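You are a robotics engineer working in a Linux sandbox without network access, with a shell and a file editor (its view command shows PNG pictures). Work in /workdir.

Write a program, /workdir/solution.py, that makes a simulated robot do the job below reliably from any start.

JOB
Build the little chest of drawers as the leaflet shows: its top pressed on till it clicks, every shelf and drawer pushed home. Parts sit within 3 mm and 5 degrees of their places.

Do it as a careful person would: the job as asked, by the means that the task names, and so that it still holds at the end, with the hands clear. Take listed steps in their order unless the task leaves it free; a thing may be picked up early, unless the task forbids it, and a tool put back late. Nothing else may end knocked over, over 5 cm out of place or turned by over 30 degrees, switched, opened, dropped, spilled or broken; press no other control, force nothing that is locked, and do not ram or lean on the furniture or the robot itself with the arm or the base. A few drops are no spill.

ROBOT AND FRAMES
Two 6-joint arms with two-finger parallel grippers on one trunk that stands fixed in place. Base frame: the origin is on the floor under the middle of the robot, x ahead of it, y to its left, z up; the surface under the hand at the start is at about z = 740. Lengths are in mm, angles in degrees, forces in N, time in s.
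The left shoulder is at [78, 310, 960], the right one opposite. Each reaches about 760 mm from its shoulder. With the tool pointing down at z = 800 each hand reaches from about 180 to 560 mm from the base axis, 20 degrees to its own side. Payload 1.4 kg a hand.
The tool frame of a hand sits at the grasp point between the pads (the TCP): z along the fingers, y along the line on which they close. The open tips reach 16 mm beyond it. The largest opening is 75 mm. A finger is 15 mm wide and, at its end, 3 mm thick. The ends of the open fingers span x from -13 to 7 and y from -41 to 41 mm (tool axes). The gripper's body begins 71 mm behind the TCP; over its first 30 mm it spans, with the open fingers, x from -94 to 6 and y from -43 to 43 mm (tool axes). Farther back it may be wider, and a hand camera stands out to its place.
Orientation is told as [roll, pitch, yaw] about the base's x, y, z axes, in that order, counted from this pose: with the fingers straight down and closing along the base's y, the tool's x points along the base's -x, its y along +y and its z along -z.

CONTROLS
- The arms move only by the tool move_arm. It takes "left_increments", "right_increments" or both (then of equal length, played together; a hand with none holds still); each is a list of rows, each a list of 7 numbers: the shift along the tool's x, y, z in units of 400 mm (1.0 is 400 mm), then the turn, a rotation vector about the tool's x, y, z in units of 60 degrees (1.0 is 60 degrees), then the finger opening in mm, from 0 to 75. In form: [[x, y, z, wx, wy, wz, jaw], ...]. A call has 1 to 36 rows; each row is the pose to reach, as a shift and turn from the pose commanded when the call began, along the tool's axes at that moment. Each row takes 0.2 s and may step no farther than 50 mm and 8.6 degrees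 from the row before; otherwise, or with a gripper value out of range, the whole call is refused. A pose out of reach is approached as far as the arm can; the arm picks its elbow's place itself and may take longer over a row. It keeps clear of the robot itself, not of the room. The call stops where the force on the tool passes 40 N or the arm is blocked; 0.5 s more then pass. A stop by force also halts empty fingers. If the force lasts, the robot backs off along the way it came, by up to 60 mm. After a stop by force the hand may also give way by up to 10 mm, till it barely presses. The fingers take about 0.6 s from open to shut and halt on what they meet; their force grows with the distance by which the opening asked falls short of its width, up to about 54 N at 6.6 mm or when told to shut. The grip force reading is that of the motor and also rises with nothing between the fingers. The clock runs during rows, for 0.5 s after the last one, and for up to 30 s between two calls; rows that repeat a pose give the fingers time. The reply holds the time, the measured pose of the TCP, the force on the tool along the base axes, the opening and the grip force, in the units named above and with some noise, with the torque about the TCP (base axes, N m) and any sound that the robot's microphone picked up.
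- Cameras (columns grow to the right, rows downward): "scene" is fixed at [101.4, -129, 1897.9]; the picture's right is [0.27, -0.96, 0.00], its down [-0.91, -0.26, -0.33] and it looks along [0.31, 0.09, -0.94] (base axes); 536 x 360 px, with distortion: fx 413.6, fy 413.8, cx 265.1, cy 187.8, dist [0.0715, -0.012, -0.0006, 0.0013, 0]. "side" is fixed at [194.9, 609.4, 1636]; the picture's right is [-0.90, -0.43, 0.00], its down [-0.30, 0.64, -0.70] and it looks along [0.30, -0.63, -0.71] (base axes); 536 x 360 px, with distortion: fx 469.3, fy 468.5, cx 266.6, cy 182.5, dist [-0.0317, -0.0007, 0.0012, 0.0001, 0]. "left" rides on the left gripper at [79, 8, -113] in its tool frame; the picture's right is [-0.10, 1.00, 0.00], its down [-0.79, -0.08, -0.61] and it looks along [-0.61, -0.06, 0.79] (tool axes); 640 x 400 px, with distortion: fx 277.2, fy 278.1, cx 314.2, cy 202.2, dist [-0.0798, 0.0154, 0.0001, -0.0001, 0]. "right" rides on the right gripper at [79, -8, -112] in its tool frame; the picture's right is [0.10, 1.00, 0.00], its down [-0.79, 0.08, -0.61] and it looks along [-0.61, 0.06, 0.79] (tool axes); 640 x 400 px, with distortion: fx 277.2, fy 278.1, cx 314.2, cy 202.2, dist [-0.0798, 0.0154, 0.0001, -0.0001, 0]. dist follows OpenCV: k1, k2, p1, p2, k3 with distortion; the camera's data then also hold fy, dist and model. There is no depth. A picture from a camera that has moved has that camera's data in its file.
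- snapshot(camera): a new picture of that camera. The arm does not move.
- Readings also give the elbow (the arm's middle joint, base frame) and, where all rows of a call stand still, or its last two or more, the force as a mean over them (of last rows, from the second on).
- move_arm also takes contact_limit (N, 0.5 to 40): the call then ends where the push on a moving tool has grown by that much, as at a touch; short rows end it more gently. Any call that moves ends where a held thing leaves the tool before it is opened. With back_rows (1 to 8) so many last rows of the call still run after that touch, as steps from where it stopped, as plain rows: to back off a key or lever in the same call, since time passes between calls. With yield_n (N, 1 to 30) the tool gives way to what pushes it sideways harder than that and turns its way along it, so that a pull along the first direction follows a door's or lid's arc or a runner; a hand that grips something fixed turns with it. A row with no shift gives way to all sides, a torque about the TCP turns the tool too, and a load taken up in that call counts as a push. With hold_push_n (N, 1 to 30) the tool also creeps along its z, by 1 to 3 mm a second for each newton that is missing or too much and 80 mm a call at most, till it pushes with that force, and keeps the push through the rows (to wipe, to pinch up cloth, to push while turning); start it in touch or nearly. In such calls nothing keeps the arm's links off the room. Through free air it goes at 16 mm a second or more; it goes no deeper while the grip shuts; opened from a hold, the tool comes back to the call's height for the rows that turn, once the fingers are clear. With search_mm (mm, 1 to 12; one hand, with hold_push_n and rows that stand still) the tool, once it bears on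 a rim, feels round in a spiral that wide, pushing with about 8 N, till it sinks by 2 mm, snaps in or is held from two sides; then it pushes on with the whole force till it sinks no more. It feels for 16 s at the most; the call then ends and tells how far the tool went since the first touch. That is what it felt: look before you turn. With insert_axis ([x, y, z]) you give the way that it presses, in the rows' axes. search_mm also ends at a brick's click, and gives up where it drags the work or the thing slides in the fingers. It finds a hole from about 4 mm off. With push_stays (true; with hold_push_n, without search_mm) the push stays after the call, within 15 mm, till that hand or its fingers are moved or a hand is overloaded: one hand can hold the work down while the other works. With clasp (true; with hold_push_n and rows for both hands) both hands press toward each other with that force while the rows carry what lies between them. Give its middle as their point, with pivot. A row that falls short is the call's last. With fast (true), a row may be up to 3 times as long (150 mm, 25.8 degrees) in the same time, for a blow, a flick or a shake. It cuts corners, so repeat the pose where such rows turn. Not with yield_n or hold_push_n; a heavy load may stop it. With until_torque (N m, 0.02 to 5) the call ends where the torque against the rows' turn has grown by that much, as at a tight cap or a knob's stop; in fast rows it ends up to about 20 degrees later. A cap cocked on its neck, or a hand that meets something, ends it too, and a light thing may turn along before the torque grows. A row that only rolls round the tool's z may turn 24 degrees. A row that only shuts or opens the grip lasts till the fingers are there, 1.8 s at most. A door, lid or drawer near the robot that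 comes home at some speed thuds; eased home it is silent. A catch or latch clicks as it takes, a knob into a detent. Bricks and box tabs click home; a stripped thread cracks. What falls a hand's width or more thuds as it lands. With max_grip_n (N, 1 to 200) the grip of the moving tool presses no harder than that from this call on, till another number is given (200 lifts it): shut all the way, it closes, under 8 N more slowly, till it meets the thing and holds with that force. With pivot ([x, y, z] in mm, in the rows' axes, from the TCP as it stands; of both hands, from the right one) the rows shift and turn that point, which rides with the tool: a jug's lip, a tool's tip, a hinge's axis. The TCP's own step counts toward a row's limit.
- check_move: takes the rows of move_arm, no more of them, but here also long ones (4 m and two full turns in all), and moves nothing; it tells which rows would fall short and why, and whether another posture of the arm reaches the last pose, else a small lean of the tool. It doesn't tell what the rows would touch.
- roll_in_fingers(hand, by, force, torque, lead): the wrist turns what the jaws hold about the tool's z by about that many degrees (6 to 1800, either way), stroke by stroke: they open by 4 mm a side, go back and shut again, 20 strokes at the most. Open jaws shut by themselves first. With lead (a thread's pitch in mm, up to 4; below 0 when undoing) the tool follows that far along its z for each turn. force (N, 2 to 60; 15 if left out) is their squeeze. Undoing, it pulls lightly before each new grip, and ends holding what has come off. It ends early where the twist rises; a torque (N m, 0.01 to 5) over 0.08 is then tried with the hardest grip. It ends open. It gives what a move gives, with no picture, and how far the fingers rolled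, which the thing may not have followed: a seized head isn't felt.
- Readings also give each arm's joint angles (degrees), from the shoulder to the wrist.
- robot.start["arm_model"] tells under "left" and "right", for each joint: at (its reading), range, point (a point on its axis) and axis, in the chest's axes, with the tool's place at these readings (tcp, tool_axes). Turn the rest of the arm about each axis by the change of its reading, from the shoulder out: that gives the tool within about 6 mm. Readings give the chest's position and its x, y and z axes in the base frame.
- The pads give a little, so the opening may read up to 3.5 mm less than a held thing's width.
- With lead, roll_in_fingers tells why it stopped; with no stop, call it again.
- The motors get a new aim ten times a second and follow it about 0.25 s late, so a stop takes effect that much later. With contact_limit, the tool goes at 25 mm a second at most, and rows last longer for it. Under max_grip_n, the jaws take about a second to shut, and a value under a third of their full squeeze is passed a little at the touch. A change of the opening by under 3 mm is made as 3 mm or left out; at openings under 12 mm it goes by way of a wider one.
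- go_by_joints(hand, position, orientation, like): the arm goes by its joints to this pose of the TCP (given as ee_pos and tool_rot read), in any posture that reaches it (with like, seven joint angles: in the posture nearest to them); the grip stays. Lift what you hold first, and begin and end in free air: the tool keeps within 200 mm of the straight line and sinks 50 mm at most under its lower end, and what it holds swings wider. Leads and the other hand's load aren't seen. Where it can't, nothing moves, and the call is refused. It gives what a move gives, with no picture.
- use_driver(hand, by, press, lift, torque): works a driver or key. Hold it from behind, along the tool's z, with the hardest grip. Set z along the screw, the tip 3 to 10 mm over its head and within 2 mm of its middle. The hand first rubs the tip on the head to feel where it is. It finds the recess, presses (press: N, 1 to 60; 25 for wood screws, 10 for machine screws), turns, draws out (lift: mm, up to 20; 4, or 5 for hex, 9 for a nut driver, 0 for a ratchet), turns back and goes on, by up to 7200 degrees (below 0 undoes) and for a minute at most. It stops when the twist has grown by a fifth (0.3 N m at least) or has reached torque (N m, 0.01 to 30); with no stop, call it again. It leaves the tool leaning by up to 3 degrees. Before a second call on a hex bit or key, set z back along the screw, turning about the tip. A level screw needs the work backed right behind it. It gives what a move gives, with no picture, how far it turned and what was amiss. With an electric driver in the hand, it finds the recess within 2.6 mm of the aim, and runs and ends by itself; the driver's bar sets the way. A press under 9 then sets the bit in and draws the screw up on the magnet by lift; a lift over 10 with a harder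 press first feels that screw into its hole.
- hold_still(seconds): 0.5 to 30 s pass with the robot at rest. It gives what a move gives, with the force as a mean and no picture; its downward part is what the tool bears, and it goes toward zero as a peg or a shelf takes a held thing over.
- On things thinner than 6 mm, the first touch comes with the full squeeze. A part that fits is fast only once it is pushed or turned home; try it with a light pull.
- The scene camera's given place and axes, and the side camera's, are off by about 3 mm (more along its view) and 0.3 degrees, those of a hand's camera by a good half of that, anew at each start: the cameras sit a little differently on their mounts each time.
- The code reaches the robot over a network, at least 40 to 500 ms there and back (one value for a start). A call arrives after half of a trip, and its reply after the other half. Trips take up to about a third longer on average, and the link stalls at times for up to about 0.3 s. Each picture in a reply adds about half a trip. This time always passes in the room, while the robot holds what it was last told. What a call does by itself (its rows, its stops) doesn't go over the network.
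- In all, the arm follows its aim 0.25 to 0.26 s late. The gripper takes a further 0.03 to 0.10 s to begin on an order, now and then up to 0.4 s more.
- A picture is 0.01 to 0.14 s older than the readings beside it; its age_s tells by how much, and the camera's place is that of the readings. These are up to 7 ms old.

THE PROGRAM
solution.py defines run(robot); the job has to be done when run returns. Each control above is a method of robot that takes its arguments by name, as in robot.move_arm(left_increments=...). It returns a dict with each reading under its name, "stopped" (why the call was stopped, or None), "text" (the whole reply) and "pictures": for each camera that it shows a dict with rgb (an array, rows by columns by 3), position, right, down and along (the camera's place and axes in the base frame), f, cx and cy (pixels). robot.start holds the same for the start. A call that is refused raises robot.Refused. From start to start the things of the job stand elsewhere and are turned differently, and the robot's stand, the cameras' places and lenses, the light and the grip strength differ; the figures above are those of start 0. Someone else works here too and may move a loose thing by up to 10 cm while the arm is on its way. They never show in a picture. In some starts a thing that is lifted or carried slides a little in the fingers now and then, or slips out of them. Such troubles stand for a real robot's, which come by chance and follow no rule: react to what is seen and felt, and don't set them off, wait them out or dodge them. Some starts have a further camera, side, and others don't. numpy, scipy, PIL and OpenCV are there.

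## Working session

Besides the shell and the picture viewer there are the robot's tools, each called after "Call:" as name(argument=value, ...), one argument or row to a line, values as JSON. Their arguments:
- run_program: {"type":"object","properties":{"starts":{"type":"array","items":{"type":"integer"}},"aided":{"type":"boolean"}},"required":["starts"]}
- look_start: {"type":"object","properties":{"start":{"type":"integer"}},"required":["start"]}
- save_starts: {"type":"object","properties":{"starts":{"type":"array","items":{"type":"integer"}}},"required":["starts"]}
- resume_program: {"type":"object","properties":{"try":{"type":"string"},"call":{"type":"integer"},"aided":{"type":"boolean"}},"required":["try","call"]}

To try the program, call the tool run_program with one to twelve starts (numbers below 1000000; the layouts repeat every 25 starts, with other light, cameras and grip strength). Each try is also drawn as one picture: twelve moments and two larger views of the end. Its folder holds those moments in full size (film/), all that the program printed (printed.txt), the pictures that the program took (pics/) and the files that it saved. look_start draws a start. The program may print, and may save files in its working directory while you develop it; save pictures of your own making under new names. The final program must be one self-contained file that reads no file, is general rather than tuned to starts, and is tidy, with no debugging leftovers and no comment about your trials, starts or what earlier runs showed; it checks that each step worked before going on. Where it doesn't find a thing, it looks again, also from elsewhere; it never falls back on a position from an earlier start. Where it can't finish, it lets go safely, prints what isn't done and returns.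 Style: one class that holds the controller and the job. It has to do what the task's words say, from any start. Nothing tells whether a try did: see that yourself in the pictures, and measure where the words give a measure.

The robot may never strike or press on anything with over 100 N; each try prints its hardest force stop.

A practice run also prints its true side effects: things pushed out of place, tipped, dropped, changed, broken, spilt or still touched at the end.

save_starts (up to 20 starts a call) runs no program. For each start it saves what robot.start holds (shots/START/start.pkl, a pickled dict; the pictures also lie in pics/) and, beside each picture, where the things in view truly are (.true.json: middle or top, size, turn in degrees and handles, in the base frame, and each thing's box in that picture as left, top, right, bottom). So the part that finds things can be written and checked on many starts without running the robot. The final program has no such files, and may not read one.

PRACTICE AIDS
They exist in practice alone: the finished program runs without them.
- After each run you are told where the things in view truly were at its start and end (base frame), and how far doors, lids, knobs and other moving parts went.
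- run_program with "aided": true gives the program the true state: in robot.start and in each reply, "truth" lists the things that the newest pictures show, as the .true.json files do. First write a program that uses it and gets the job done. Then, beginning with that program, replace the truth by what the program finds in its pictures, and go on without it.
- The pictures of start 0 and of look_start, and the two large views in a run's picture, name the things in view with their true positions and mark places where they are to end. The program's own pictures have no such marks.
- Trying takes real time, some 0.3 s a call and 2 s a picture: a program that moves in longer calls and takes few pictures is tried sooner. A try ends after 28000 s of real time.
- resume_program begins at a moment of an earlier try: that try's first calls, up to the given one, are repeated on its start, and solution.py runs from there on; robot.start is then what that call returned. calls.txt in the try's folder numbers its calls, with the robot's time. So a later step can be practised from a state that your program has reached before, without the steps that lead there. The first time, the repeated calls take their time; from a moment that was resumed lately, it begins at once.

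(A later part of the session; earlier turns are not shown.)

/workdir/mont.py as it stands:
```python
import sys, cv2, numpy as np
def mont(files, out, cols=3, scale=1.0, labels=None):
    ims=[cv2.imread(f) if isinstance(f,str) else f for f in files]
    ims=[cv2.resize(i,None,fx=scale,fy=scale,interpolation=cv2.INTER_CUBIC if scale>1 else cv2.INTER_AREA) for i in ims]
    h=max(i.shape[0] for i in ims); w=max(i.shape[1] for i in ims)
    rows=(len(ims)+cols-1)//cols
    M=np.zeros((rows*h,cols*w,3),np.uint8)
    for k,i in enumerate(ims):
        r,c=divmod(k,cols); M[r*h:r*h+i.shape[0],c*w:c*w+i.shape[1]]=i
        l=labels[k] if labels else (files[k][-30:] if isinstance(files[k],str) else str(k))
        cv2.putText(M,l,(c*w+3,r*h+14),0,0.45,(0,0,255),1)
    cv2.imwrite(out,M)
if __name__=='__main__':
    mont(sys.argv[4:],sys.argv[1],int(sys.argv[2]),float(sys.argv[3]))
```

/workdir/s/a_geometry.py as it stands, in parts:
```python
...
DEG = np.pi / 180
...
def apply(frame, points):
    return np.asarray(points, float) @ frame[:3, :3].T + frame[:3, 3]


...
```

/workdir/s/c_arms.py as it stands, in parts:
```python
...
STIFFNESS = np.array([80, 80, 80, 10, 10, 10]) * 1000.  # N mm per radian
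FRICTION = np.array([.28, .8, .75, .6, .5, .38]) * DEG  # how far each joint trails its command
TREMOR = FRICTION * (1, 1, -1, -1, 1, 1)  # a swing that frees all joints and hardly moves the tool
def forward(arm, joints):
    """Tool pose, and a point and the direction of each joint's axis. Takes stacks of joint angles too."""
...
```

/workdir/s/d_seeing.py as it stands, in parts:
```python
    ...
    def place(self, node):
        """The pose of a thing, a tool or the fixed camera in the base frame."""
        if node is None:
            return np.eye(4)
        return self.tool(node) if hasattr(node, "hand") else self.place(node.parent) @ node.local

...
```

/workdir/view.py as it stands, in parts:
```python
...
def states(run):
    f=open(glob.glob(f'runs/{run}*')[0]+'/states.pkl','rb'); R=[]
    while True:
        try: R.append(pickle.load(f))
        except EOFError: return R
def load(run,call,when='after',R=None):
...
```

```bash
cd /workdir && cat s/f_hands.py s/g_job.py x.py dev.py build.sh lg.sh
```

```text
    # ------------------------------------------------------------ taking and leaving

    def locate(self, thing):
        """Looks for a lost thing with the fixed camera, then with the hands' cameras from several sides."""
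        free = [arm for arm in self.arms if not arm.load]
        if not thing.known:
            for arm in free:
                self.park(arm)
            view = self.snapshot("scene")
            self.fit(view, [other for other in self.things if other.known])
            self.search_all(view)
        for arm in free[::-1]:
            for spot in TOURS[arm.hand]:
                goal = self.board.local @ tool_at(*spot)
                if not thing.known and self.merit(arm, [goal], self.moving_points(arm), 25)[0] > 3:
                    self.travel(arm, goal, margin=30)
                    self.search_all(self.look(arm))
        if not thing.known:
            raise RuntimeError(f"the {thing.kind} is not to be found")

    def merit(self, arm, tools, points, room=6, ignore=()):
        """Up to 15: how easily the arm reaches each pose while these points of the tool keep their room."""
        tools = np.array(tools)
        return np.minimum(np.minimum(self.reach_margin(arm, tools), 15),
                          15 * self.clearance(points, tools, ignore) / room)

    def best_grip(self, arm, thing, grips, opening, targets=()):
        """The first of the best grips that serve both for taking a thing and for its targets, and its merit."""
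        grips, here = np.array(grips), self.place(thing)
        merits = np.minimum(*[self.merit(arm, here @ grips @ at(z=-back), hand_points(opening), 4, [thing])
                              for back in (0, 45)])
        for target in targets:
            merits = np.minimum(merits, self.reach_margin(arm, target @ grips))
        return grips[merits.argmax()], merits.max()

    def confirm(self, arm, thing):
        """Looks whether a thing is still where it was."""
        before = self.place(thing)
        self.look(arm)
        return thing.known and max(apart(before, self.place(thing))) < 8

    def grasp(self, arm, thing, grips, opening, width, targets=()):
        """Closes the fingers on a thing. Grips are tool poses in its frame."""
        for _ in range(6):
            self.locate(thing)
            grip, _ = self.best_grip(arm, thing, grips, opening, targets)
            self.travel(arm, self.place(thing) @ grip @ at(z=-60), opening)
            if not self.confirm(arm, thing):
                continue
            self.settle(arm, self.place(thing) @ grip @ at(z=-32), 2.5, tries=1)
            if self.confirm(arm, thing):
                self.settle(arm, self.place(thing) @ grip, 1.8, tries=2)
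                self.set_jaw(arm, 0, 6)
                if abs(arm.gap + 1 - width) < 3.5:
                    return self.attach(arm, thing, grip)
                self.set_jaw(arm, opening)
                self.loosen(thing, (3, 3, .5), (.5, .5, 3))
            self.move(arm, self.tool(arm) @ at(z=-60))
        raise RuntimeError(f"the {thing.kind} could not be grasped")

    def attach(self, arm, thing, grip):
        """Notes that the pads have squared and centred a thing."""
        error = inv(grip) @ inv(self.place(thing)) @ self.tool(arm)
        error = twisted(np.r_[error[:3, 3], rotvec(error[:3, :3])] * (1, 0, 1, 0, 1, 0))
        self.put(thing, arm, inv(grip @ error), 1.2, 1)
        arm.load = thing

    def carry(self, arm, *frames, **manner):
        """Moves the held thing in straight lines through these poses."""
        self.move(arm, *[frame @ inv(arm.load.local) for frame in frames], **manner)

    def feed(self, arm, seat, *stops, tremor=1.6):
        """Leads the held thing with a tremor through stops: a pose relative to its seat and the rows to get there."""
        seat = self.place(self.plinth) @ seat
        last, frames = stops[0][0], []
        for stop, rows in stops:
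            frames += [seat @ between(last, stop, k / rows) for k in range(1, rows + 1)]
            last = stop
        path = self.joint_path(arm, np.array(frames + frames[-1:] * 3) @ inv(arm.load.local))
        self.follow(arm, path, np.r_[np.full(len(frames), tremor), 1.1, .6, 0])

    def release(self, arm, opening, parent=None, back=50):
        thing = arm.load
        arm.load, arm.lead = None, np.zeros(6)
        self.follow(arm, [arm.joints] * 2, (0, 0))
        self.put(thing, parent, inv(self.place(parent)) @ self.place(thing), 1.5, 1.5)
        self.set_jaw(arm, opening)
        self.move(arm, self.tool(arm) @ at(z=-back), step=20)

    def set_down(self, arm, frame, opening):
        self.travel(arm, at(z=25) @ frame @ inv(arm.load.local))
        self.look(arm)
        self.settle(arm, at(z=6) @ frame @ inv(arm.load.local), 2.5)
        self.carry(arm, at(z=-3) @ frame, step=5)
        self.release(arm, opening)
        self.look(arm)

    def offset(self, thing, seat, point=(0, 0, 0)):
        """How far a point of a thing is from its place, along the axes of its seat in the chest."""
        return apply(inv(self.place(self.plinth) @ seat) @ self.place(thing), point) - point

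    def watch(self, arm, point, yaws):
        """Points a hand's camera at a point of the chest, from the first of these sides that suits."""
        frame = self.place(self.plinth) @ at(*point)
        views = np.array([frame @ tool_at(0, 0, 0, yaw, lean) @ at(*-(EYE + distance * GAZE))
                          for yaw in yaws for lean in (42, 32, 22) for distance in (290, 350)])
        merits = np.minimum(self.merit(arm, views, hand_points(75), 30), self.arm_gap(arm, self.solve(arm, views)[0]) / 2)
        if merits.max() > 2:
            self.travel(arm, views[np.minimum(merits, 8).argmax()], 75)
            self.look(arm)

    def align(self, arm, seat, tip, within, watcher=None):
        """Brings the tip of the held thing to its place at a seat, going by the cameras."""
        for attempt in range(6):
            self.settle(arm, self.place(self.plinth) @ seat @ inv(arm.load.local), np.min(within),
                        apply(arm.load.local, tip), 2 if attempt else 1)
            self.look(arm)
            if watcher:
                self.look(watcher)
            if np.linalg.norm(self.offset(arm.load, seat, tip) / within) < 1:
                break

    def insert(self, arm, seat, stops, tip, within, watcher=None, slack=2.5):
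        """Lines the held thing up at the first stop and feeds it on, till it gets near the last stop."""
        thing = arm.load
        way = unit(stops[-1][0][:3, 3] - stops[0][0][:3, 3])
        for attempt in range(5):
            aim = seat @ at(*np.cross(way, self.random.normal(0, .7 * (attempt > 0), 3)))
            self.align(arm, aim @ stops[0][0], tip, within, watcher)
            self.feed(arm, aim, *stops)
            self.loosen(thing, .7, 1)
            self.loosen(self.plinth, (.7, .7, 0), (0, 0, .4))
            for camera in (arm, watcher)[:1 + bool(watcher)]:
                self.look(camera)
            if -self.offset(thing, seat @ stops[-1][0], tip) @ way < slack:
                return
            self.carry(arm, self.place(self.plinth) @ seat @ stops[0][0] @ at(*-4 * way), step=10)
        raise RuntimeError(f"the {thing.kind} does not go in")

    def press(self, arm, force):
        """Builds up a force at the TCP where the hand stands, and eases it off again."""
        shares = np.r_[np.linspace(0, 1, int(np.linalg.norm(force) / 3) + 3), 1, 1]
        self.follow(arm, [arm.joints] * len(shares), np.ones(len(shares)), np.outer(shares, force))
        self.follow(arm, [arm.joints] * len(shares), np.zeros(len(shares)), np.outer(shares[::-1], force))
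    # ------------------------------------------------------------ the job

    def stash_top(self):
        """Lays the top on the shelves, which makes room for the chest."""
        self.locate(self.top)
        spot = self.board.local @ at(-90, 271, RAIL_HEIGHT + 6, -90)
        if abs(wrap(heading(self.top.local) + 90)) > 90:
            self.put(self.top, None, self.top.local @ at(yaw=180), 1, 1)
        self.grasp(self.left, self.top, TOP_GRIPS, 40, 16, [spot])
        self.carry(self.left, at(z=40) @ self.place(self.top))
        self.set_down(self.left, spot, 40)

    def choose_site(self):
        """A place for the chest that is clear of the other parts and that both arms can work at."""
        sites = np.array([self.board.local @ at(u, v, 0, yaw)
                          for yaw in (-45, -40, -50, -35) for u in (88, 76) for v in range(150, -40, -10)])
        rim = SKINS["plinth"][SKINS["plinth"][:, 2] == PLINTH_HEIGHT]
        merits = 1.5 * self.clearance(rim, sites, [self.plinth])
        for hand, poses in WORK_POSES.items():
            for tool in poses:
                merits = np.minimum(merits, self.reach_margin(self.arms[HANDS.index(hand)], sites @ tool))
        return sites[merits.argmax()]

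    def place_plinth(self):
        arm, plinth = self.right, self.plinth
        site = self.choose_site()
        for _ in range(4):
            self.locate(plinth)
            if abs(wrap(heading(plinth.local) - heading(site))) > 90:
                self.put(plinth, None, plinth.local @ at(yaw=180), 1, 1)
            distance, angle = apart(plinth.local, site)
            if distance < 10 and angle < 4:
                return
            self.grasp(arm, plinth, PLINTH_GRIPS, 60, 53, [site])
            shifted = pose(self.place(plinth)[:3, :3], site[:3, 3])
            self.carry(arm, at(z=5) @ self.place(plinth), at(z=5) @ shifted, at(z=5) @ site, step=20)
            self.carry(arm, at(z=-3) @ site)
            self.release(arm, 58)
            self.loosen(plinth, (2, 2, 0), (0, 0, 2))
            self.look(arm)

    def stand_upright(self, upright, y):
        arm, seat = self.left, at(0, y, PLINTH_HEIGHT)
        self.grasp(arm, upright, UPRIGHT_GRIPS, 34, 12, [self.place(self.plinth) @ seat])
        self.carry(arm, at(z=45) @ self.place(upright), step=12)
        self.travel(arm, self.place(self.plinth) @ at(z=45) @ seat @ inv(upright.local))
        self.look(arm)
        self.watch(self.right, (0, y, 120), (90, 75, 60, 105))
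        self.insert(arm, seat, [(at(z=27), 1), (at(z=15), 6), (at(z=-4), 6)], (0, 0, -20), (1.5, 1.5, 3), self.right, 12)
        self.release(arm, 34, self.plinth)
        self.put(upright, self.plinth, seat, .4, .3)
        self.look(arm)

    def fit_back(self):
        back, seat = self.back, at(np.mean(BACK_GROOVE), 0, PLINTH_HEIGHT, 180)
        self.grasp(self.left, back, BACK_GRIPS, 30, 6)
        self.carry(self.left, at(z=45) @ self.place(back), step=12)
        self.travel(self.left, at(330, 0, 870, 180) @ inv(back.local))
        self.look(self.left)
        self.grasp(self.right, back, BACK_SECOND_GRIPS, 40, 6, [self.place(self.plinth) @ at(z=140) @ seat])
        self.left.load = None
        self.set_jaw(self.left, 40)
        self.move(self.left, self.tool(self.left) @ at(z=-70))
        self.look(self.left)
        self.checkpoint('hand')
        self.enter_back()

    def enter_back(self):
        back, seat = self.back, at(np.mean(BACK_GROOVE), 0, PLINTH_HEIGHT, 180)
        self.park(self.left)
        self.travel(self.right, self.place(self.plinth) @ at(z=160) @ seat @ inv(back.local))
        self.look(self.right)
        self.watch(self.left, (61, 0, 160), (0, -15, 15, -30))
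        self.insert(self.right, seat, [(at(z=137), 1), (at(z=122), 12), (at(z=16), 16)], (0, 0, 0), (1, 1, 3), self.left, 40)
        self.release(self.right, 22, self.plinth)
        self.put(back, self.plinth, seat, (.5, .5, 3), .4)
        self.look(self.left)

    def fit_top(self):
        arm, top, seat = self.right, self.top, at(z=PLINTH_HEIGHT + PANEL_HEIGHT)
        self.park(self.left)
        self.grasp(arm, top, TOP_GRIPS, 40, 16, [self.place(self.plinth) @ at(z=25) @ seat])
        self.carry(arm, at(z=40) @ self.place(top))
        self.travel(arm, self.place(self.plinth) @ at(z=40) @ seat @ inv(top.local))
        self.look(arm)
        self.watch(self.left, (0, 0, 150), (0, -15, 15, -30))
        self.insert(arm, seat, [(at(z=20), 1), (at(z=8), 6), (at(z=-3), 5)], (0, 0, 0), (1.5, 1.5, 3), self.left, 11)
        self.checkpoint('topon')
        for force in (8, 14, 20, 26, 32):
            self.press(arm, (0, 0, -force))
            self.loosen(top, .7, 1)
            self.look(self.left)
            self.offset(top, seat)
        self.release(arm, 40, self.plinth)
        self.look(self.left)
        self.offset(top, seat)
def script(b):
    b.survey(); b.checkpoint('survey')
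    b.stash_top(); b.checkpoint('stash')
    b.place_plinth(); b.checkpoint('plinth')
    b.park(b.right)
    for u,y in zip(b.uprights,(-PITCH,0,PITCH)):
        b.stand_upright(u,y); b.checkpoint('up')
    b.fit_back(); b.checkpoint('back')
    b.fit_top(); b.checkpoint('top')


import pickle, time, traceback, copy
RESUME = None


class Spy:
    def __init__(s, robot):
        s.r = robot; s.start = robot.start; s.Refused = robot.Refused; s.calls = 0; s.last = robot.start; s.truth = robot.start.get('truth'); s.wait = 0
    def __getattr__(s, name):
        def call(**k):
            t = time.time(); s.calls += 1
            r = getattr(s.r, name)(**k); s.wait += time.time() - t
            if name == 'snapshot':
                s.truth = r.get('truth'); s.meta = {a: b for a, b in r['pictures'][k['camera']].items() if a != 'rgb'}
            else: s.last = r
            return r
        return call


def nm(b, t):
    return t.kind[:5].strip() + (t.colour[0] + str(b.drawers.index(t) % 2) if t.kind == 'drawer' else str([x is t for x in b.shelves].index(True)) if t.kind == 'shelf' else '') if t.kind != 'drawer' else t.colour[0] + str([x is t for x in b.drawers].index(True) % 2)


class Dev(ChestBuilder):
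    def __init__(s, robot):
        s.out = open('log.txt', 'w'); s.states = open('states.pkl', 'wb'); s.t0 = time.time()
        s.moves = open('moves.pkl', 'wb')
        if RESUME:
            s.robot = Spy(robot); s.unpack(open(RESUME, 'rb').read()); s.robot.calls = int(RESUME.split('_')[-1][:-4])
        else: super().__init__(Spy(robot))
    def say(s, *a):
        print('[%d]' % s.robot.calls, *[np.round(x, 1).tolist() if isinstance(x, np.ndarray) else '%.2f' % x if isinstance(x, float) else x for x in a], file=s.out, flush=True)
    def state(s): return {k: v for k, v in s.__dict__.items() if k not in ('robot', 'out', 'states', 'moves')}
    def pack(s):
        d = s.state()
        for t in s.things: t.shape = None
        raw = pickle.dumps(d)
        for t in s.things: t.shape = SHAPES[t.kind]
        return raw
    def unpack(s, raw):
        s.__dict__.update(pickle.loads(raw))
        for t in s.things: t.shape = SHAPES[t.kind]
    def snapshot(s, name):
        view = super().snapshot(name); s.before = None; raw = s.pack(); s.before = raw
        return view
    def dump(s, view):
        before, s.before = s.before, None
        pickle.dump(dict(call=s.robot.calls, cam=view.name, meta=s.robot.meta, before=before, after=s.pack(), truth=s.robot.truth), s.states); s.states.flush()
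    def look(s, arm, *a, **k):
        c0 = s.camera(arm.hand)[0]; t = time.process_time()
        view = super().look(arm, *a, **k); s.dump(view)
        s.say('look', arm.hand[0], '' if view.trusted else 'UNTRUSTED', 'cam moved %.1f %.2f' % apart(c0, s.camera(arm.hand)[0]), ' '.join('%s:%d/%.0f' % (nm(s, x), x.shown, 100 * x.support) for x in s.things if x.shown), 'lost:' + ','.join(nm(s, x) for x in s.things if not x.known), '%.1fs' % (time.process_time() - t))
        return view
    def find_board(s):
        try: super().find_board()
        finally:
            s.dump(SimpleNamespace(name='scene')); s.say('board', s.board.local[:2, 3], heading(s.board.local), 'lost:' + ','.join(nm(s, x) for x in s.things if not x.known))
    def search(s, view, thing, *a, **k):
        r = super().search(view, thing, *a, **k); s.say('search', nm(s, thing), r, s.place(thing)[:3, 3], heading(s.place(thing))); return r
    def send(s, arm, commands):
        try: super().send(arm, commands)
        finally: s.sent(arm, commands)
    def sent(s, arm, commands):
        L = s.robot.last
        pickle.dump(dict(call=s.robot.calls, hand=arm.hand, cmd=np.array(commands[-1]), q=arm.joints, f=L[arm.hand + '_ft_force'], t=L[arm.hand + '_ft_torque'], gap=arm.gap, grip=L[arm.hand + '_grip_force'], text=L['text']), s.moves); s.moves.flush()
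        if L['stopped']: s.say('STOPPED', arm.hand, L['stopped'])
        odd = [l for l in L['text'].split('\n') if not l.startswith(('clock', 'left_', 'right_', 'chest ', 'left joints', 'right joints'))]
        if odd: s.say('TEXT', odd)
        if np.linalg.norm(L[arm.hand + '_ft_force']) > 20: s.say('FORCE', np.array(L[arm.hand + '_ft_force']))
    def settle(s, arm, goal, *a, **k):
        n = s.robot.calls; r = super().settle(arm, goal, *a, **k); T = s.tool(arm)
        s.say('settle', arm.hand[0], s.robot.calls - n, 'err', T[:3, 3] - goal[:3, 3], rotvec(T[:3, :3] @ goal[:3, :3].T) / DEG); return r
    def set_jaw(s, arm, jaw, *a, **k):
        super().set_jaw(arm, jaw, *a, **k); s.say('jaw', arm.hand[0], jaw, arm.gap, s.robot.last[arm.hand + '_grip_force'])
    def best_grip(s, arm, thing, *a, **k):
        g, m = super().best_grip(arm, thing, *a, **k); s.say('grip', arm.hand[0], nm(s, thing), g[:3, 3], g[:3, 2], float(m)); return g, m
    def offset(s, thing, seat, point=(0, 0, 0)):
        r = super().offset(thing, seat, point); s.say('  offset', nm(s, thing), point, r); return r
    def checkpoint(s, name):
        s.before = None; open('ck_%s_%d.pkl' % (name, s.robot.calls), 'wb').write(s.pack()); s.say('CHECKPOINT', name, 'real %.0f wait %.0f cpu %.0f' % (time.time() - s.t0, s.robot.wait, time.process_time()))
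    def report(s):
        for arm in s.arms: e = arm.errors; s.say(arm.hand, 'base', e[:3], e[3:5] / DEG, 'off', e[OFFSET] / DEG, 'lash', e[LASH] / DEG * 10, 'mount', e[MOUNT][:3], 'bias', arm.bias / DEG)
        for t in s.things: s.say(nm(s, t), t.known, s.place(t)[:3, 3], heading(s.place(t)), 'knob', float(t.knob))


def run(robot):
    b = Dev(robot)
    try: script(b)
    except Exception:
        b.say(traceback.format_exc()); print(traceback.format_exc()[-600:])
    b.checkpoint('end'); b.report()
#!/bin/bash
# build.sh [dev files...]: core.py = the program; solution.py = core + dev files
cd /workdir; cat s/[a-z]_*.py > core.py; cat core.py "$@" > solution.py
#!/bin/bash
# lg.sh run from to [width]: log lines of calls from..to, shortened
awk -v a=$2 -v b=$3 '{ if (match($0,/^\[[0-9]+\]/)) n=substr($0,2,RLENGTH-2)+0; if (n>=a && n<=b) print }' runs/$1*/log.txt | sed -E 's/ (board|shelf[0-3]|[byr][01]):[0-9]+\/[0-9]+//g; s/ lost: / /; s/ cam moved//' | sed '/CHECKPOINT end/,$d' | cut -c1-${4:-150}
```

```bash
cd /workdir && ls runs/015_start0 && ./lg.sh 015_start0 140 300 190
```

```text
calls.txt
ck_back_255.pkl
ck_end_291.pkl
ck_hand_237.pkl
ck_plinth_64.pkl
ck_stash_51.pkl
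ck_survey_35.pkl
ck_topon_281.pkl
ck_up_126.pkl
ck_up_206.pkl
ck_up_90.pkl
film
film.png
log.txt
moves.pkl
pics
printed.txt
solution.py
states.pkl
[140] look r  0.2 0.06 top:118/82 right:90/53 divid:73/58 left:69/55 back:4/51 0.1s
[140]   offset left (0, 0, -20) [-1.3, -0.9, -0.5]
[142] settle l 2 err [-0.3, -1.0, 0.7] [-0.0, -0.1, -0.2]
[143] look l  1.3 0.02 plint:45/75 right:176/72 divid:154/66 left:63/73 0.1s
[144] look r  0.4 0.06 top:118/81 right:91/52 divid:73/58 left:70/56 back:4/43 0.1s
[144]   offset left (0, 0, -20) [-0.8, -1.1, -0.1]
[146] look l  1.2 0.16 plint:57/76 right:162/68 divid:138/67 left:59/80 0.1s
[147] look r  0.3 0.04 top:118/80 right:91/52 divid:73/58 left:64/53 back:1/0 0.1s
[147]   offset left (0, 0, -20) [2.8, -0.8, 20.4]
[149] settle l 1 err [1.4, 1.3, 1.8] [-0.1, -0.1, 0.2]
[150] look l  2.1 0.06 plint:37/81 right:176/72 divid:159/69 left:55/71 0.1s
[151] look r  0.3 0.03 top:118/80 right:90/54 divid:73/58 left:75/56 back:4/1 0.1s
[151]   offset left (0, 0, -20) [-1.2, 2.0, 0.2]
[153] settle l 2 err [2.1, -0.6, 1.8] [-0.2, -0.3, 0.1]
[154] look l  1.6 0.11 plint:44/71 right:181/70 divid:156/70 left:56/72 0.1s
[155] look r  0.2 0.04 top:118/81 right:88/53 divid:73/58 left:77/60 back:4/1 0.1s
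[155]   offset left (0, 0, -20) [1.4, 0.3, 0.9]
[157] settle l 2 err [-0.9, -0.1, -0.5] [0.1, -0.2, -0.1]
[158] look l  1.2 0.08 plint:47/75 right:175/70 divid:154/66 left:65/77 0.1s
[159] look r  0.2 0.02 top:117/82 right:87/52 divid:73/58 left:73/57 back:4/7 0.1s
[159]   offset left (0, 0, -20) [-1.5, -0.5, -0.9]
[161] settle l 2 err [1.2, -0.5, 0.4] [-0.1, -0.2, 0.0]
[162] look l  1.3 0.09 plint:44/77 right:181/72 divid:155/67 left:65/76 0.1s
[163] look r  0.2 0.01 top:117/82 right:87/53 divid:73/57 left:71/57 back:4/0 0.1s
[163]   offset left (0, 0, -20) [0.4, 0.9, -0.2]
[165] look l  1.2 0.19 plint:57/74 right:162/67 divid:137/67 left:61/80 0.2s
[166] look r  0.1 0.01 top:116/81 right:85/54 divid:73/57 left:64/56 back:2/55 0.1s
[166]   offset left (0, 0, -20) [2.5, -0.6, 20.8]
[168] settle l 1 err [0.9, 2.4, 2.1] [-0.1, -0.3, -0.1]
[169] look l  1.8 0.13 plint:35/75 right:175/72 divid:158/70 left:54/72 0.1s
[170] look r  0.2 0.01 top:116/82 right:85/55 divid:73/56 left:77/56 back:6/24 0.1s
[170]   offset left (0, 0, -20) [-1.7, 1.6, 0.6]
[172] settle l 2 err [0.5, -1.6, 1.8] [-0.1, -0.1, -0.3]
[173] look l  1.7 0.14 plint:46/77 right:179/71 divid:151/69 left:66/77 0.1s
[174] look r  0.2 0.01 top:116/82 right:84/54 divid:73/55 left:72/58 back:6/26 0.1s
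[174]   offset left (0, 0, -20) [0.9, -2.6, 0.6]
[176] settle l 2 err [1.3, -0.9, 1.6] [-0.1, -0.4, -0.1]
[177] look l  1.2 0.08 plint:37/77 right:181/71 divid:159/72 left:66/77 0.1s
[178] look r  0.1 0.00 top:116/82 right:85/54 divid:73/55 left:81/54 back:6/29 0.1s
[178]   offset left (0, 0, -20) [0.9, 1.1, 1.3]
[179] settle l 1 err [0.5, -0.1, 0.9] [-0.1, -0.0, 0.1]
[180] look l  1.2 0.06 plint:44/73 right:179/71 divid:153/68 left:66/76 0.1s
[181] look r  0.1 0.00 top:116/82 right:85/54 divid:73/55 left:81/60 back:6/28 0.1s
[181]   offset left (0, 0, -20) [-0.3, -0.1, 0.2]
[183] look l  1.1 0.18 plint:43/74 right:165/69 divid:150/71 left:67/78 0.2s
[184] look r  0.1 0.01 top:116/82 right:85/54 divid:73/57 left:82/55 back:2/69 0.1s
[184]   offset left (0, 0, -20) [13.8, 0.3, 23.1]
[186] settle l 1 err [0.5, 1.3, -0.0] [0.1, -0.1, -0.1]
[187] look l  2.0 0.12 plint:39/80 right:175/70 divid:177/67 left:67/77 0.1s
[188] look r  0.1 0.00 top:116/82 right:85/54 divid:73/55 left:73/57 back:5/29 0.1s
[188]   offset left (0, 0, -20) [-2.0, 2.2, -1.7]
[190] settle l 2 err [-0.5, -0.7, 0.2] [0.1, 0.1, -0.1]
[191] look l  1.4 0.05 plint:45/76 right:176/72 divid:152/69 left:67/79 0.1s
[192] look r  0.1 0.01 top:116/82 right:85/54 divid:73/55 left:74/58 back:4/36 0.1s
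[192]   offset left (0, 0, -20) [-1.0, -0.7, -0.6]
[194] look l  1.1 0.09 plint:57/71 right:163/67 divid:137/64 left:62/83 0.2s
[195] look r  0.1 0.02 top:116/82 right:83/54 divid:73/57 left:64/58 back:2/67 0.1s
[195]   offset left (0, 0, -20) [2.9, -0.6, 20.9]
[197] settle l 1 err [0.6, 0.2, 0.3] [-0.3, -0.2, 0.1]
[198] look l  1.9 0.07 plint:44/75 right:176/69 divid:155/66 left:56/74 0.1s
[199] look r  0.2 0.02 top:116/83 right:83/55 divid:73/57 left:73/61 back:6/59 0.1s
[199]   offset left (0, 0, -20) [-0.6, 0.0, -1.0]
[201] look l  1.3 0.13 plint:73/62 right:160/68 divid:132/71 left:52/81 0.1s
[202] look r  0.1 0.02 top:116/82 right:84/54 divid:73/59 left:56/61 back:1/69 0.1s
[202]   offset left (0, 0, -20) [1.5, -0.9, 9.8]
[204] jaw l 34 33.70 0.10
[206] look l  1.9 0.05 plint:75/55 right:151/69 divid:103/68 left:62/76 0.1s
[206] CHECKPOINT up real 185 wait 158 cpu 26
[206] grip l back [0.0, -52.0, 65.0] [0.0, 0.8, -0.6] 15.00
[208] look l  0.7 0.18 plint:28/65 top:54/80 divid:13/64 left:56/59 back:52/75 0.1s
[209] settle l 1 err [2.0, 0.8, 3.5] [-0.2, -0.5, 0.1]
[210] look l  1.4 0.21 plint:24/56 top:39/72 left:65/72 back:61/60 0.1s
[212] settle l 2 err [-1.9, 0.2, -1.7] [0.0, 0.5, 0.0]
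[213] jaw l 0 5.30 54.20
[216] look l  1.5 0.12 plint:21/72 right:114/69 divid:86/64 left:78/59 back:38/58 0.1s
[216] grip r back [0.0, 35.0, 122.0] [0.0, -0.8, -0.6] 15.00
[218] look r  1.3 0.13 top:22/93 left:6/69 back:39/69 0.1s
[219] settle r 1 err [1.9, 0.7, 2.7] [0.3, -0.3, 0.0]
[220] look r  1.0 0.13 top:22/94 left:2/75 back:48/67 0.4s
[221] grip r back [0.0, 35.0, 122.0] [0.0, -0.8, -0.6] 15.00
[223] look r  1.5 0.16 top:23/91 back:42/54 0.4s
[224] settle r 1 err [0.4, -0.3, 0.0] [-0.1, -0.1, 0.2]
[225] look r  0.7 0.08 top:31/91 left:2/62 back:58/63 0.4s
[226] grip r back [0.0, 35.0, 122.0] [0.0, -0.8, -0.6] 15.00
[228] look r  0.9 0.22 back:44/57 0.2s
[228] grip r back [0.0, 35.0, 122.0] [0.0, -0.8, -0.6] 15.00
[230] look r  1.8 0.19 top:18/96 left:19/59 back:42/61 0.2s
[231] settle r 1 err [-1.5, 0.5, -1.0] [-0.1, -0.1, -0.1]
[232] look r  0.8 0.19 top:19/96 left:1/79 back:46/45 0.2s
[233] settle r 1 err [-1.0, -0.4, 1.0] [-0.1, 0.1, 0.2]
[234] jaw r 0 5.30 54.40
[235] jaw l 40 40.30 0.00
[237] look l  1.2 0.15 plint:8/75 right:103/69 divid:75/68 left:50/64 back:64/67 0.1s
[237] CHECKPOINT hand real 212 wait 182 cpu 29
[240] look r  1.0 0.10 left:46/53 back:56/66 0.1s
[242] look l  1.1 0.07 plint:7/96 right:92/60 divid:69/58 left:86/48 back:41/65 0.1s
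[243] settle r 1 err [1.1, -0.1, -0.8] [0.1, -0.0, -0.2]
[244] look r  1.3 0.12 divid:41/65 left:50/58 back:55/66 0.1s
[245] look l  0.2 0.03 plint:7/95 right:91/60 divid:69/62 left:84/49 back:46/68 0.1s
[245]   offset back (0, 0, 0) [-0.3, -2.0, -1.6]
[246] settle r 1 err [-0.1, -0.5, 0.1] [0.0, 0.0, -0.1]
[247] look r  1.0 0.07 divid:41/65 left:50/58 back:54/68 0.1s
[248] look l  0.1 0.03 plint:7/95 right:90/59 divid:69/63 left:83/49 back:50/64 0.1s
[248]   offset back (0, 0, 0) [-0.0, -0.2, -0.5]
[250] look r  1.8 0.13 top:3/2 right:119/51 divid:20/46 left:8/60 back:17/58 1.0s
[251] look l  0.2 0.07 plint:7/90 right:74/33 divid:69/66 left:66/43 back:26/81 0.6s
[251]   offset back (0, 0, 0) [-7.7, -1.5, 9.5]
[253] jaw r 22 22.10 0.00
[255] look l  0.3 0.04 right:70/64 divid:69/63 left:64/41 back:17/17 0.1s
[255] CHECKPOINT back real 232 wait 200 cpu 32
[256] grip r top [0.0, 0.0, 39.0] [0.0, 0.6, -0.8] 15.00
[258] look r  1.5 0.29 plint:62/75 top:164/81 right:66/75 divid:83/56 left:35/71 0.1s
[259] settle r 1 err [-0.6, -0.1, -0.2] [0.0, 0.1, 0.0]
[260] look r  0.5 0.08 plint:62/75 top:198/77 right:69/77 divid:87/59 left:27/72 0.1s
[261] settle r 1 err [1.1, 0.9, 0.8] [-0.0, 0.0, -0.0]
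[262] jaw r 0 15.50 54.00
[265] look r  0.3 0.13 top:212/64 divid:39/61 0.2s
[267] look l  1.0 0.09 plint:5/51 top:141/68 right:67/79 divid:60/67 left:56/68 0.1s
[268] settle r 1 err [-0.4, -0.8, 1.0] [-0.2, -0.0, 0.0]
[269] look r  1.0 0.07 top:213/65 0.1s
[270] look l  0.2 0.01 plint:6/58 top:147/69 right:55/78 divid:57/67 left:48/64 0.1s
[270]   offset top (0, 0, 0) [1.3, -0.8, 0.6]
[272] settle r 2 err [0.5, -0.8, -3.1] [-0.0, 0.4, -0.1]
[273] look r  1.3 0.20 top:213/67 divid:1/23 0.1s
[274] look l  0.1 0.04 plint:6/55 top:149/70 right:56/79 divid:61/72 left:48/66 0.1s
[274]   offset top (0, 0, 0) [2.2, -0.4, -3.0]
[276] settle r 2 err [1.4, -0.4, -1.1] [0.2, -0.2, -0.0]
[277] look r  0.8 0.22 top:213/67 0.1s
[278] look l  0.2 0.03 plint:6/53 top:149/67 right:56/78 divid:63/71 left:49/67 0.1s
[278]   offset top (0, 0, 0) [0.6, 0.6, -2.4]
[280] look r  0.3 0.05 top:189/73 right:48/89 divid:15/76 0.2s
[281] look l  0.1 0.04 plint:6/58 top:143/66 right:48/71 divid:50/74 left:42/67 0.1s
[281]   offset top (0, 0, 0) [0.2, -0.2, 5.5]
[281] CHECKPOINT topon real 256 wait 221 cpu 34
[284] look l  0.1 0.01 plint:6/64 top:141/67 right:48/71 divid:44/76 left:37/68 0.1s
[284]   offset top (0, 0, 0) [-0.3, -0.5, 1.7]
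[287] look l  0.1 0.02 plint:6/53 top:143/68 right:47/76 divid:49/79 left:41/67 0.1s
[287]   offset top (0, 0, 0) [-0.1, -0.1, 2.8]
[289] TEXT ['heard: snap']
[290] look l  0.2 0.02 plint:6/62 top:141/68 right:46/77 divid:42/76 left:38/64 0.2s
[290]   offset top (0, 0, 0) [0.3, -0.2, 0.1]
[291] STOPPED right stopped in row 13 (right hand): the arm was blocked; the commanded pose is now the measured one
[291] TEXT ['stops so far: 1', 'stopped in row 13 (right hand): the arm was blocked; the commanded pose is now the measured one']
[291] Traceback (most recent call last):
  File "solution.py", line 1400, in run
    try: script(b)
         ~~~~~~^^^
  File "solution.py", line 1412, in script
    b.fit_top(); b.checkpoint('top')
    ~~~~~~~~~^^
  File "solution.py", line 1305, in fit_top
    self.press(arm, (0, 0, -force))
    ~~~~~~~~~~^^^^^^^^^^^^^^^^^^^^^
  File "solution.py", line 1214, in press
    self.follow(arm, [arm.joints] * len(shares), np.ones(len(shares)), np.outer(shares, force))
    ~~~~~~~~~~~^^^^^^^^^^^^^^^^^^^^^^^^^^^^^^^^^^^^^^^^^^^^^^^^^^^^^^^^^^^^^^^^^^^^^^^^^^^^^^^^
  File "solution.py", line 589, in follow
    self.send(arm, commands)
    ~~~~~~~~~^^^^^^^^^^^^^^^
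  File "solution.py", line 1373, in send
    try: super().send(arm, commands)
         ~~~~~~~~~~~~^^^^^^^^^^^^^^^
  File "solution.py", line 549, in send
    raise RuntimeError(f"the {arm.hand} arm was stopped")
RuntimeError: the right arm was stopped
```

```bash
cd /workdir && cat view.py cmp.py ed.py off.py
```

```text
from off import *
from PIL import Image
def states(run):
    f=open(glob.glob(f'runs/{run}*')[0]+'/states.pkl','rb'); R=[]
    while True:
        try: R.append(pickle.load(f))
        except EOFError: return R
def load(run,call,when='after',R=None):
    d=glob.glob(f'runs/{run}*')[0]; R=R or states(run); k=[i for i,s in enumerate(R) if s['call']==call][-1]; s=R[k]
    b=ChestBuilder.__new__(ChestBuilder); b.__dict__.update(pickle.loads(s[when]))
    for t in b.things: t.shape=SHAPES[t.kind]
    fs=[x for x in sorted(glob.glob(f"{d}/pics/*.png"),key=lambda x:int(os.path.basename(x).split('_')[0])) if '/000_' not in x]; f=[fs[len(fs)-len(R)+k]]
    assert s['cam'] in f[0],(f,len(fs),len(R))
    pic=dict(s['meta'],rgb=np.array(Image.open(f[0]).convert('RGB')))
    b.robot=Fake(None); b.robot.pic=pic
    return b,make_view(s['cam'],pic),s
if __name__=='__main__':
    # view.py run cols scale call[b|a|n] ...   (b before, a after, n no lines; 'all' draws lost things too)
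    run,cols,scale=sys.argv[1],int(sys.argv[2]),float(sys.argv[3]); R=states(run); ims=[]; crop=None; L=[]
    for c in sys.argv[4:]:
        if ',' in c: crop=[int(x) for x in c.split(',')]; continue
        m=c[-1] if c[-1] in 'abn' else 'a'; b,v,s=load(run,int(c.rstrip('abn')),'before' if m=='b' else 'after',R)
        ims.append(overlay(b,v,scale,crop,m!='n')); L.append(c)
    mont(ims,'tmp/a.png',cols,labels=L)
from view import *
NAMES={'plinth':'chest plinth','top':'chest top','left side':'chest side','right side':'chest side','divider':'chest divider','back':'chest back panel','shelf':'chest shelf','drawer':'drawer'}
def centre(b,t): return apply(b.place(t),(t.shape.low+t.shape.high)/2)
def true(b,s,t):
    c=centre(b,t); T=[x for x in s['truth'] or [] if NAMES[t.kind] in x['name']]
    if not T: return None
    x=min(T,key=lambda x:np.linalg.norm(x['centre']-c)); return x if np.linalg.norm(x['centre']-c)<25 else None
if __name__=='__main__':
  run=sys.argv[1]; R=states(run); P=None
  for s in R:
    if not int(sys.argv[2])<=s['call']<=int(sys.argv[3]) or s['cam']=='scene': continue
    a,v,_=load(run,s['call'],'before',R); b,v,_=load(run,s['call'],'after',R); C=b.place(b.plinth)[:3,:3]; arm=b.arms[HANDS.index(s['cam'])]; arm0=a.arms[HANDS.index(s['cam'])]
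    tp=true(b,s,b.plinth); P=np.array(tp['centre'])-centre(b,b.plinth) if tp else P
    o='%d tool %s plinth %s'%(s['call'],((b.tool(arm)-a.tool(arm0))[:3,3]@C).round(1),((b.place(b.plinth)-a.place(a.plinth))[:3,3]@C).round(1))
    if arm.load:
        t=arm.load; x=true(b,s,t); o+=' held %s'%((centre(b,t)-centre(a,arm0.load))@C).round(1)
        if x and P is not None: o+=' true-est %s tilt %s%s'%(((x['centre']-centre(b,t)-P)@C).round(1),x['tilt'],'' if tp else '*')
    print(o,'lash',arm.backlash.round(0),'slack',(arm.errors[SLACK]/DEG).round(2))
def sub(f,*pairs):
    p='/workdir/'+f; t=open(p).read()
    for a,b in zip(pairs[::2],pairs[1::2]):
        assert t.count(a)==1,(f,t.count(a),a); t=t.replace(a,b)
    open(p,'w').write(t)
def method(f,name,new):
    """replace a whole method (or add when name starts with + : before that method)"""
    import re
    p='/workdir/'+f; t=open(p).read(); add=name[0]=='+'; name=name.lstrip('+')
    m=re.search(r'(    @staticmethod\n)?    def '+name+r'\(.*?(?=\n    def |\n    @|\n    # ---|\n\n\ndef |\Z)',t,re.S); assert m,name
    t=t[:m.start()]+(new.strip('\n')+'\n' if new.strip() else '')+('\n'+t[m.start():] if add else t[m.end()+(0 if new.strip() else 1):])
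    open(p,'w').write(t)
import os; os.environ['OMP_NUM_THREADS']=os.environ['OPENBLAS_NUM_THREADS']='1'
import sys,pickle,time,json,glob; sys.path.insert(0,'/workdir')
from core import *
from mont import mont
cv2.setNumThreads(1)
np.set_printoptions(precision=2,suppress=True,linewidth=170)
class Fake:
    Refused=KeyError
    def __init__(s,start): s.start=start; s.pic=None
    def snapshot(s,camera): return {'pictures':{camera:s.pic or s.start['pictures'][camera]}}
def overlay(b,view,scale=1.5,crop=None,lines=True):
    im=cv2.resize((view.rgb[:,:,::-1]*255).astype(np.uint8),None,fx=scale,fy=scale,interpolation=cv2.INTER_CUBIC)
    if lines:
      m=b.stretches(view,[t for t in b.things if t.known])
      for o,uv in zip(m.owner,m.uv):
        p,q=(((uv+.5)*scale-.5)*16).round().astype(int); cv2.line(im,tuple(p),tuple(q),[(0,255,0),(255,0,255),(255,255,0)][o%3],1,cv2.LINE_AA,4)
    if view.name!='scene': im=im[::-1,::-1].copy()
    return im if crop is None else im[int(crop[1]*scale):int(crop[3]*scale),int(crop[0]*scale):int(crop[2]*scale)].copy()
```

```bash
cd /workdir && python view.py 015_start0 2 1.3 247a 248a 250n 251n 255n 258n && ./lg.sh 015_start5 100 300 170 | grep -n -A22 "CHECKPOINT hand"
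```

```text
83:[189] CHECKPOINT hand real 176 wait 148 cpu 28
84-[192] look r  1.4 0.18 left:45/50 back:58/78 0.1s
85-[194] look l  0.8 0.09 right:89/66 divid:61/52 left:81/57 back:32/62 0.1s
86-[195] settle r 1 err [1.2, -0.0, -2.0] [0.0, -0.0, -0.2]
87-[196] look r  0.8 0.16 top:5/96 divid:42/51 left:53/52 back:58/80 0.1s
88-[197] look l  0.2 0.03 right:88/67 divid:61/57 left:79/59 back:47/71 0.1s
89-[197]   offset back (0, 0, 0) [-1.1, -0.7, -1.8]
90-[199] settle r 2 err [-1.4, 0.3, 0.4] [-0.1, 0.1, -0.1]
91-[200] look r  1.2 0.05 top:2/99 divid:35/52 left:51/52 back:58/84 0.1s
92-[201] look l  0.1 0.03 right:87/67 divid:60/55 left:80/59 back:47/69 0.1s
93-[201]   offset back (0, 0, 0) [1.9, 0.9, 1.0]
94-[203] settle r 2 err [-1.5, 0.9, -2.1] [-0.0, 0.3, 0.4]
95-[204] look r  1.1 0.09 top:4/93 divid:41/51 left:51/50 back:58/82 0.1s
96-[205] look l  0.2 0.02 right:85/67 divid:60/54 left:76/60 back:47/66 0.1s
97-[205]   offset back (0, 0, 0) [3.0, 1.2, -1.6]
98-[207] settle r 2 err [1.0, -0.7, 2.9] [0.2, -0.2, -0.1]
99-[208] look r  1.1 0.09 divid:26/56 left:51/49 back:58/82 0.1s
100-[209] look l  0.1 0.04 right:87/67 divid:60/53 left:79/58 back:47/72 0.1s
101-[209]   offset back (0, 0, 0) [-0.1, -1.3, 3.7]
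102-[211] settle r 2 err [-2.0, 0.4, -2.1] [-0.0, 0.6, 0.1]
103-[212] look r  0.7 0.22 top:4/95 divid:45/55 left:53/54 back:58/82 0.1s
104-[213] look l  0.1 0.01 right:84/67 divid:60/56 left:75/60 back:48/66 0.1s
105-[213]   offset back (0, 0, 0) [1.5, 2.8, -2.3]
```

View /workdir/tmp/a.png

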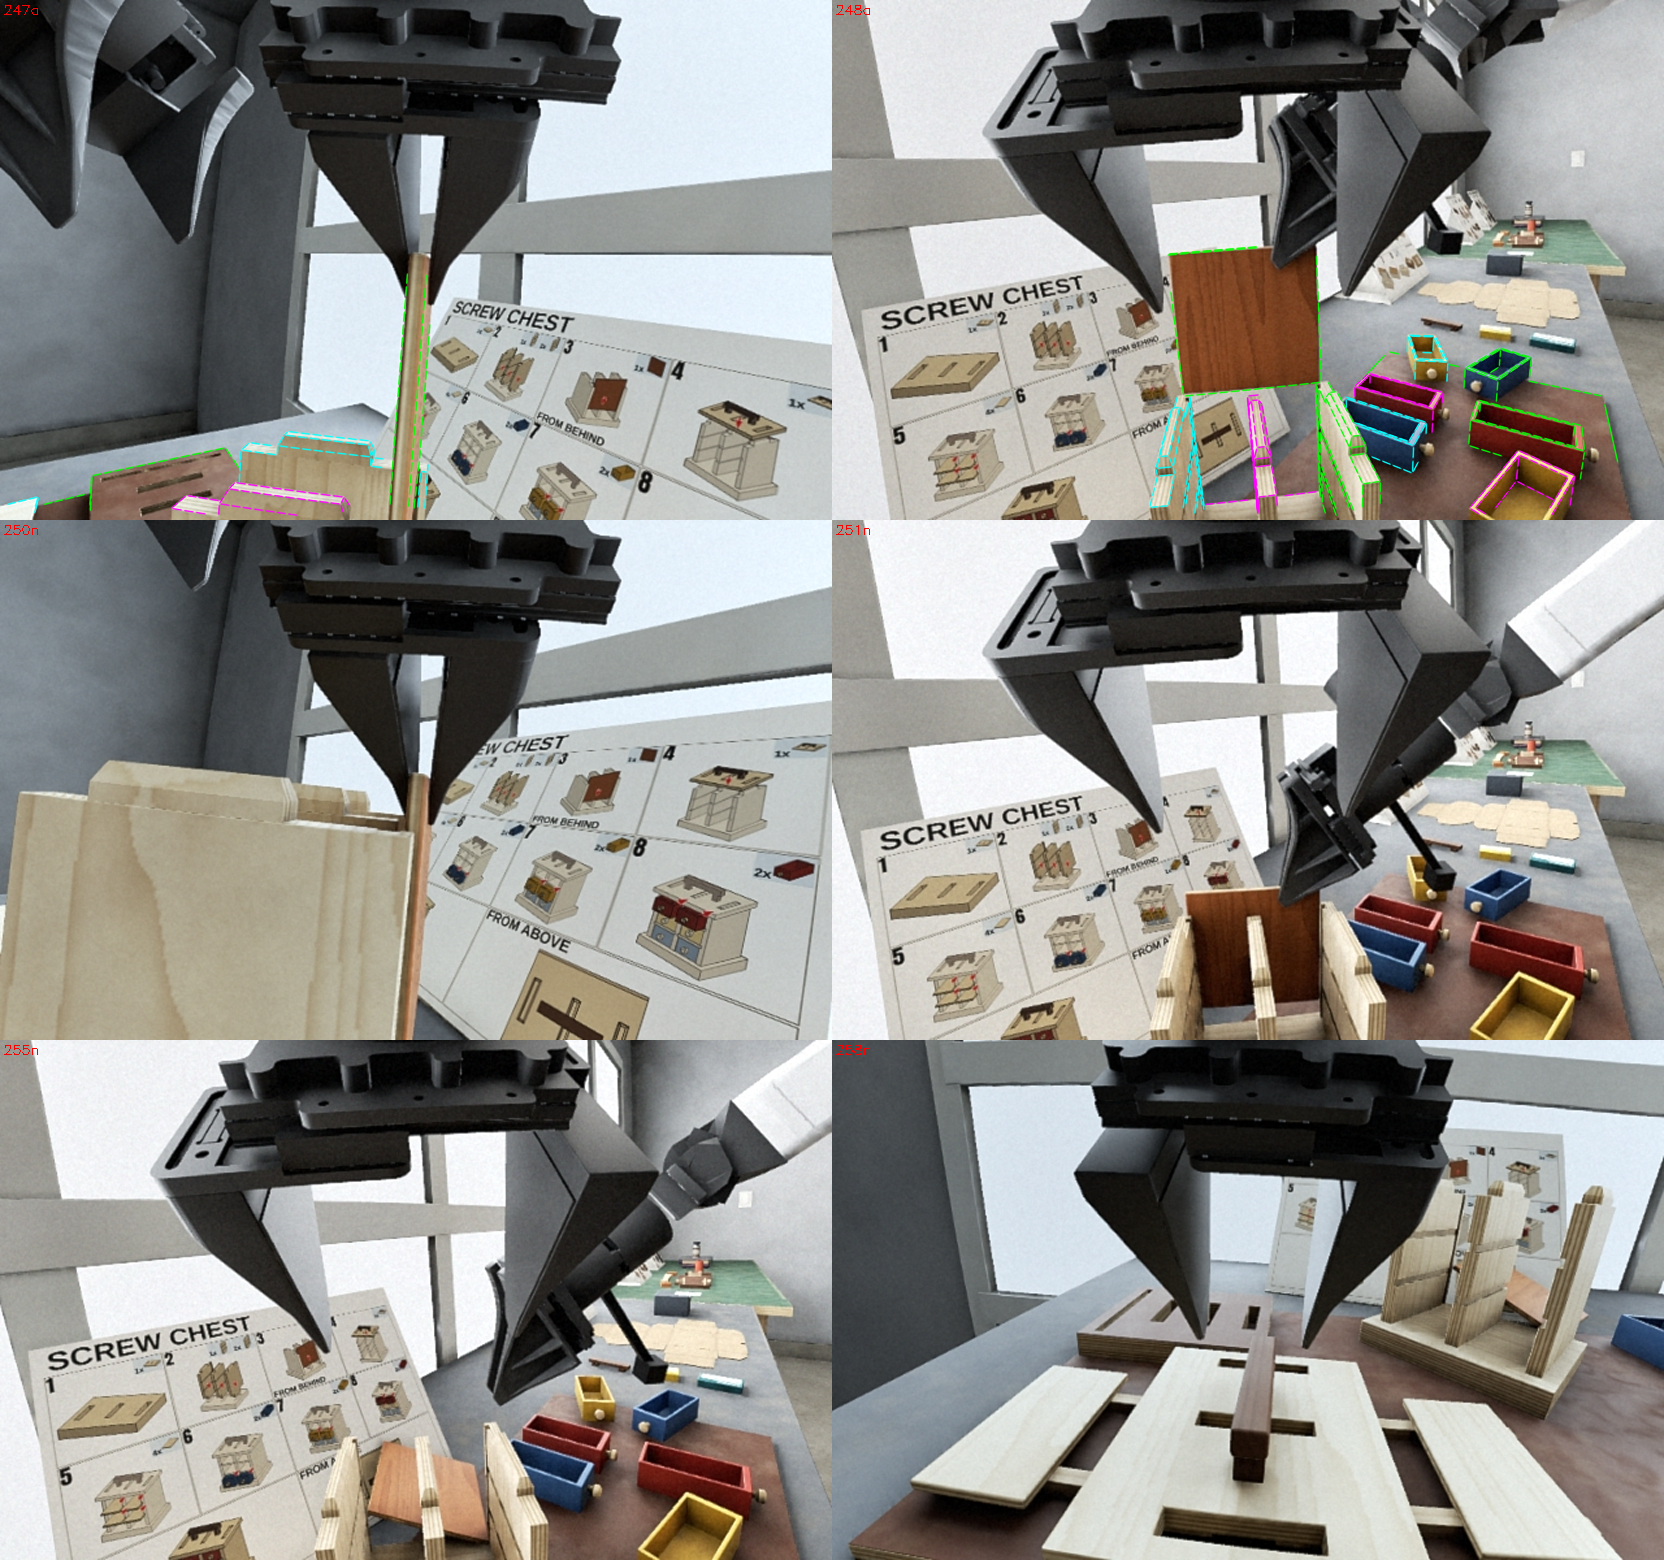

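```bash
cd /workdir && cat > tmp/t_trem.py <<'E'
from view import *
R=states('015_start0')
for call,hand,tip in ((143,0,(0,0,-20)),(247,1,(0,0,0)),(277,1,(0,0,0))):
    b,v,s=load('015_start0',call,'after',R); arm=b.arms[hand]
    tool,P,A=forward(arm,arm.joints); p=apply(tool@arm.load.local,tip); C=b.place(b.plinth)[:3,:3]
    J=np.cross(A,p-P)@C
    print(call,arm.joints/DEG); print((J*FRICTION[:,None]).T); print('now',TREMOR@J)
    S=np.array(list(product((1,),*[(1,-1)]*5))); D=(S*FRICTION)@J; k=np.argsort(np.linalg.norm(D,axis=1))[:3]; print(S[k],D[k])
    print('compliance mm/N\n',J.T@np.diag(1/STIFFNESS)@J)
E
PYTHONPATH=. python tmp/t_trem.py
```

```text
Traceback (most recent call last):
  File "/workdir/tmp/t_trem.py", line 1, in <module>
    from view import *
  File "/workdir/view.py", line 1, in <module>
    from off import *
  File "/workdir/off.py", line 3, in <module>
    from core import *
  File "/workdir/core.py", line 10, in <module>
    import cv2
ModuleNotFoundError: No module named 'cv2'
```

```bash
cd /workdir && echo $PYTHONPATH; sed -i '1i import sys; sys.path.insert(0,"/workdir")' tmp/t_trem.py && python tmp/t_trem.py
```

```text
143 [27.59 40.28 93.88 -9.79 76.09 -8.66]
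[[ 0.65 -2.48 -4.86 -2.6  -0.29  0.01]
 [-2.99 -0.74 -1.45 -0.78  2.19 -0.62]
 [-0.   -8.43 -5.67 -2.26 -0.24  0.01]]
now [ 5.33  0.07 -0.73]
[[ 1 -1  1 -1  1 -1]
 [ 1 -1  1  1  1 -1]
 [ 1 -1  1 -1  1  1]] [[ 0.58 -0.11  4.77]
 [-4.63 -1.66  0.26]
 [ 0.59 -1.35  4.79]]
compliance mm/N
 [[ 8.63  0.61  8.8 ]
 [ 0.61 12.6   1.91]
 [ 8.8   1.91 11.62]]
247 [  9.84  21.98  80.59  25.8   64.13 -23.23]
[[-2.48 -0.37 -2.14 -1.74  2.17 -0.81]
 [ 1.25 -0.55 -3.17 -2.57 -0.87  0.  ]
 [-0.   -7.59 -5.82 -2.02 -0.39 -0.05]]
now [ 2.39  5.58 -0.2 ]
[[ 1 -1  1 -1  1 -1]
 [ 1 -1  1 -1  1  1]
 [ 1  1 -1  1  1 -1]] [[ 0.47  0.34  3.44]
 [-1.16  0.34  3.34]
 [ 0.53  0.43 -4.13]]
compliance mm/N
 [[14.01  0.51  3.25]
 [ 0.51  8.6   6.79]
 [ 3.25  6.79 10.09]]
277 [ 22.54  40.24  57.77  47.54  79.5  -20.61]
[[-2.5  -0.18 -1.13 -0.99  1.64 -0.45]
 [ 0.91 -0.44 -2.87 -2.54 -0.57 -0.01]
 [ 0.   -7.31 -4.62 -1.06 -0.09 -0.03]]
now [ 0.63  5.3  -1.74]
[[ 1 -1  1 -1  1 -1]
 [ 1  1 -1  1  1 -1]
 [ 1 -1  1 -1  1  1]] [[-0.36  0.46  3.69]
 [-0.46  0.23 -3.82]
 [-1.26  0.44  3.64]]
compliance mm/N
 [[8.23 0.14 1.25]
 [0.14 7.37 3.71]
 [1.25 3.71 6.02]]
```

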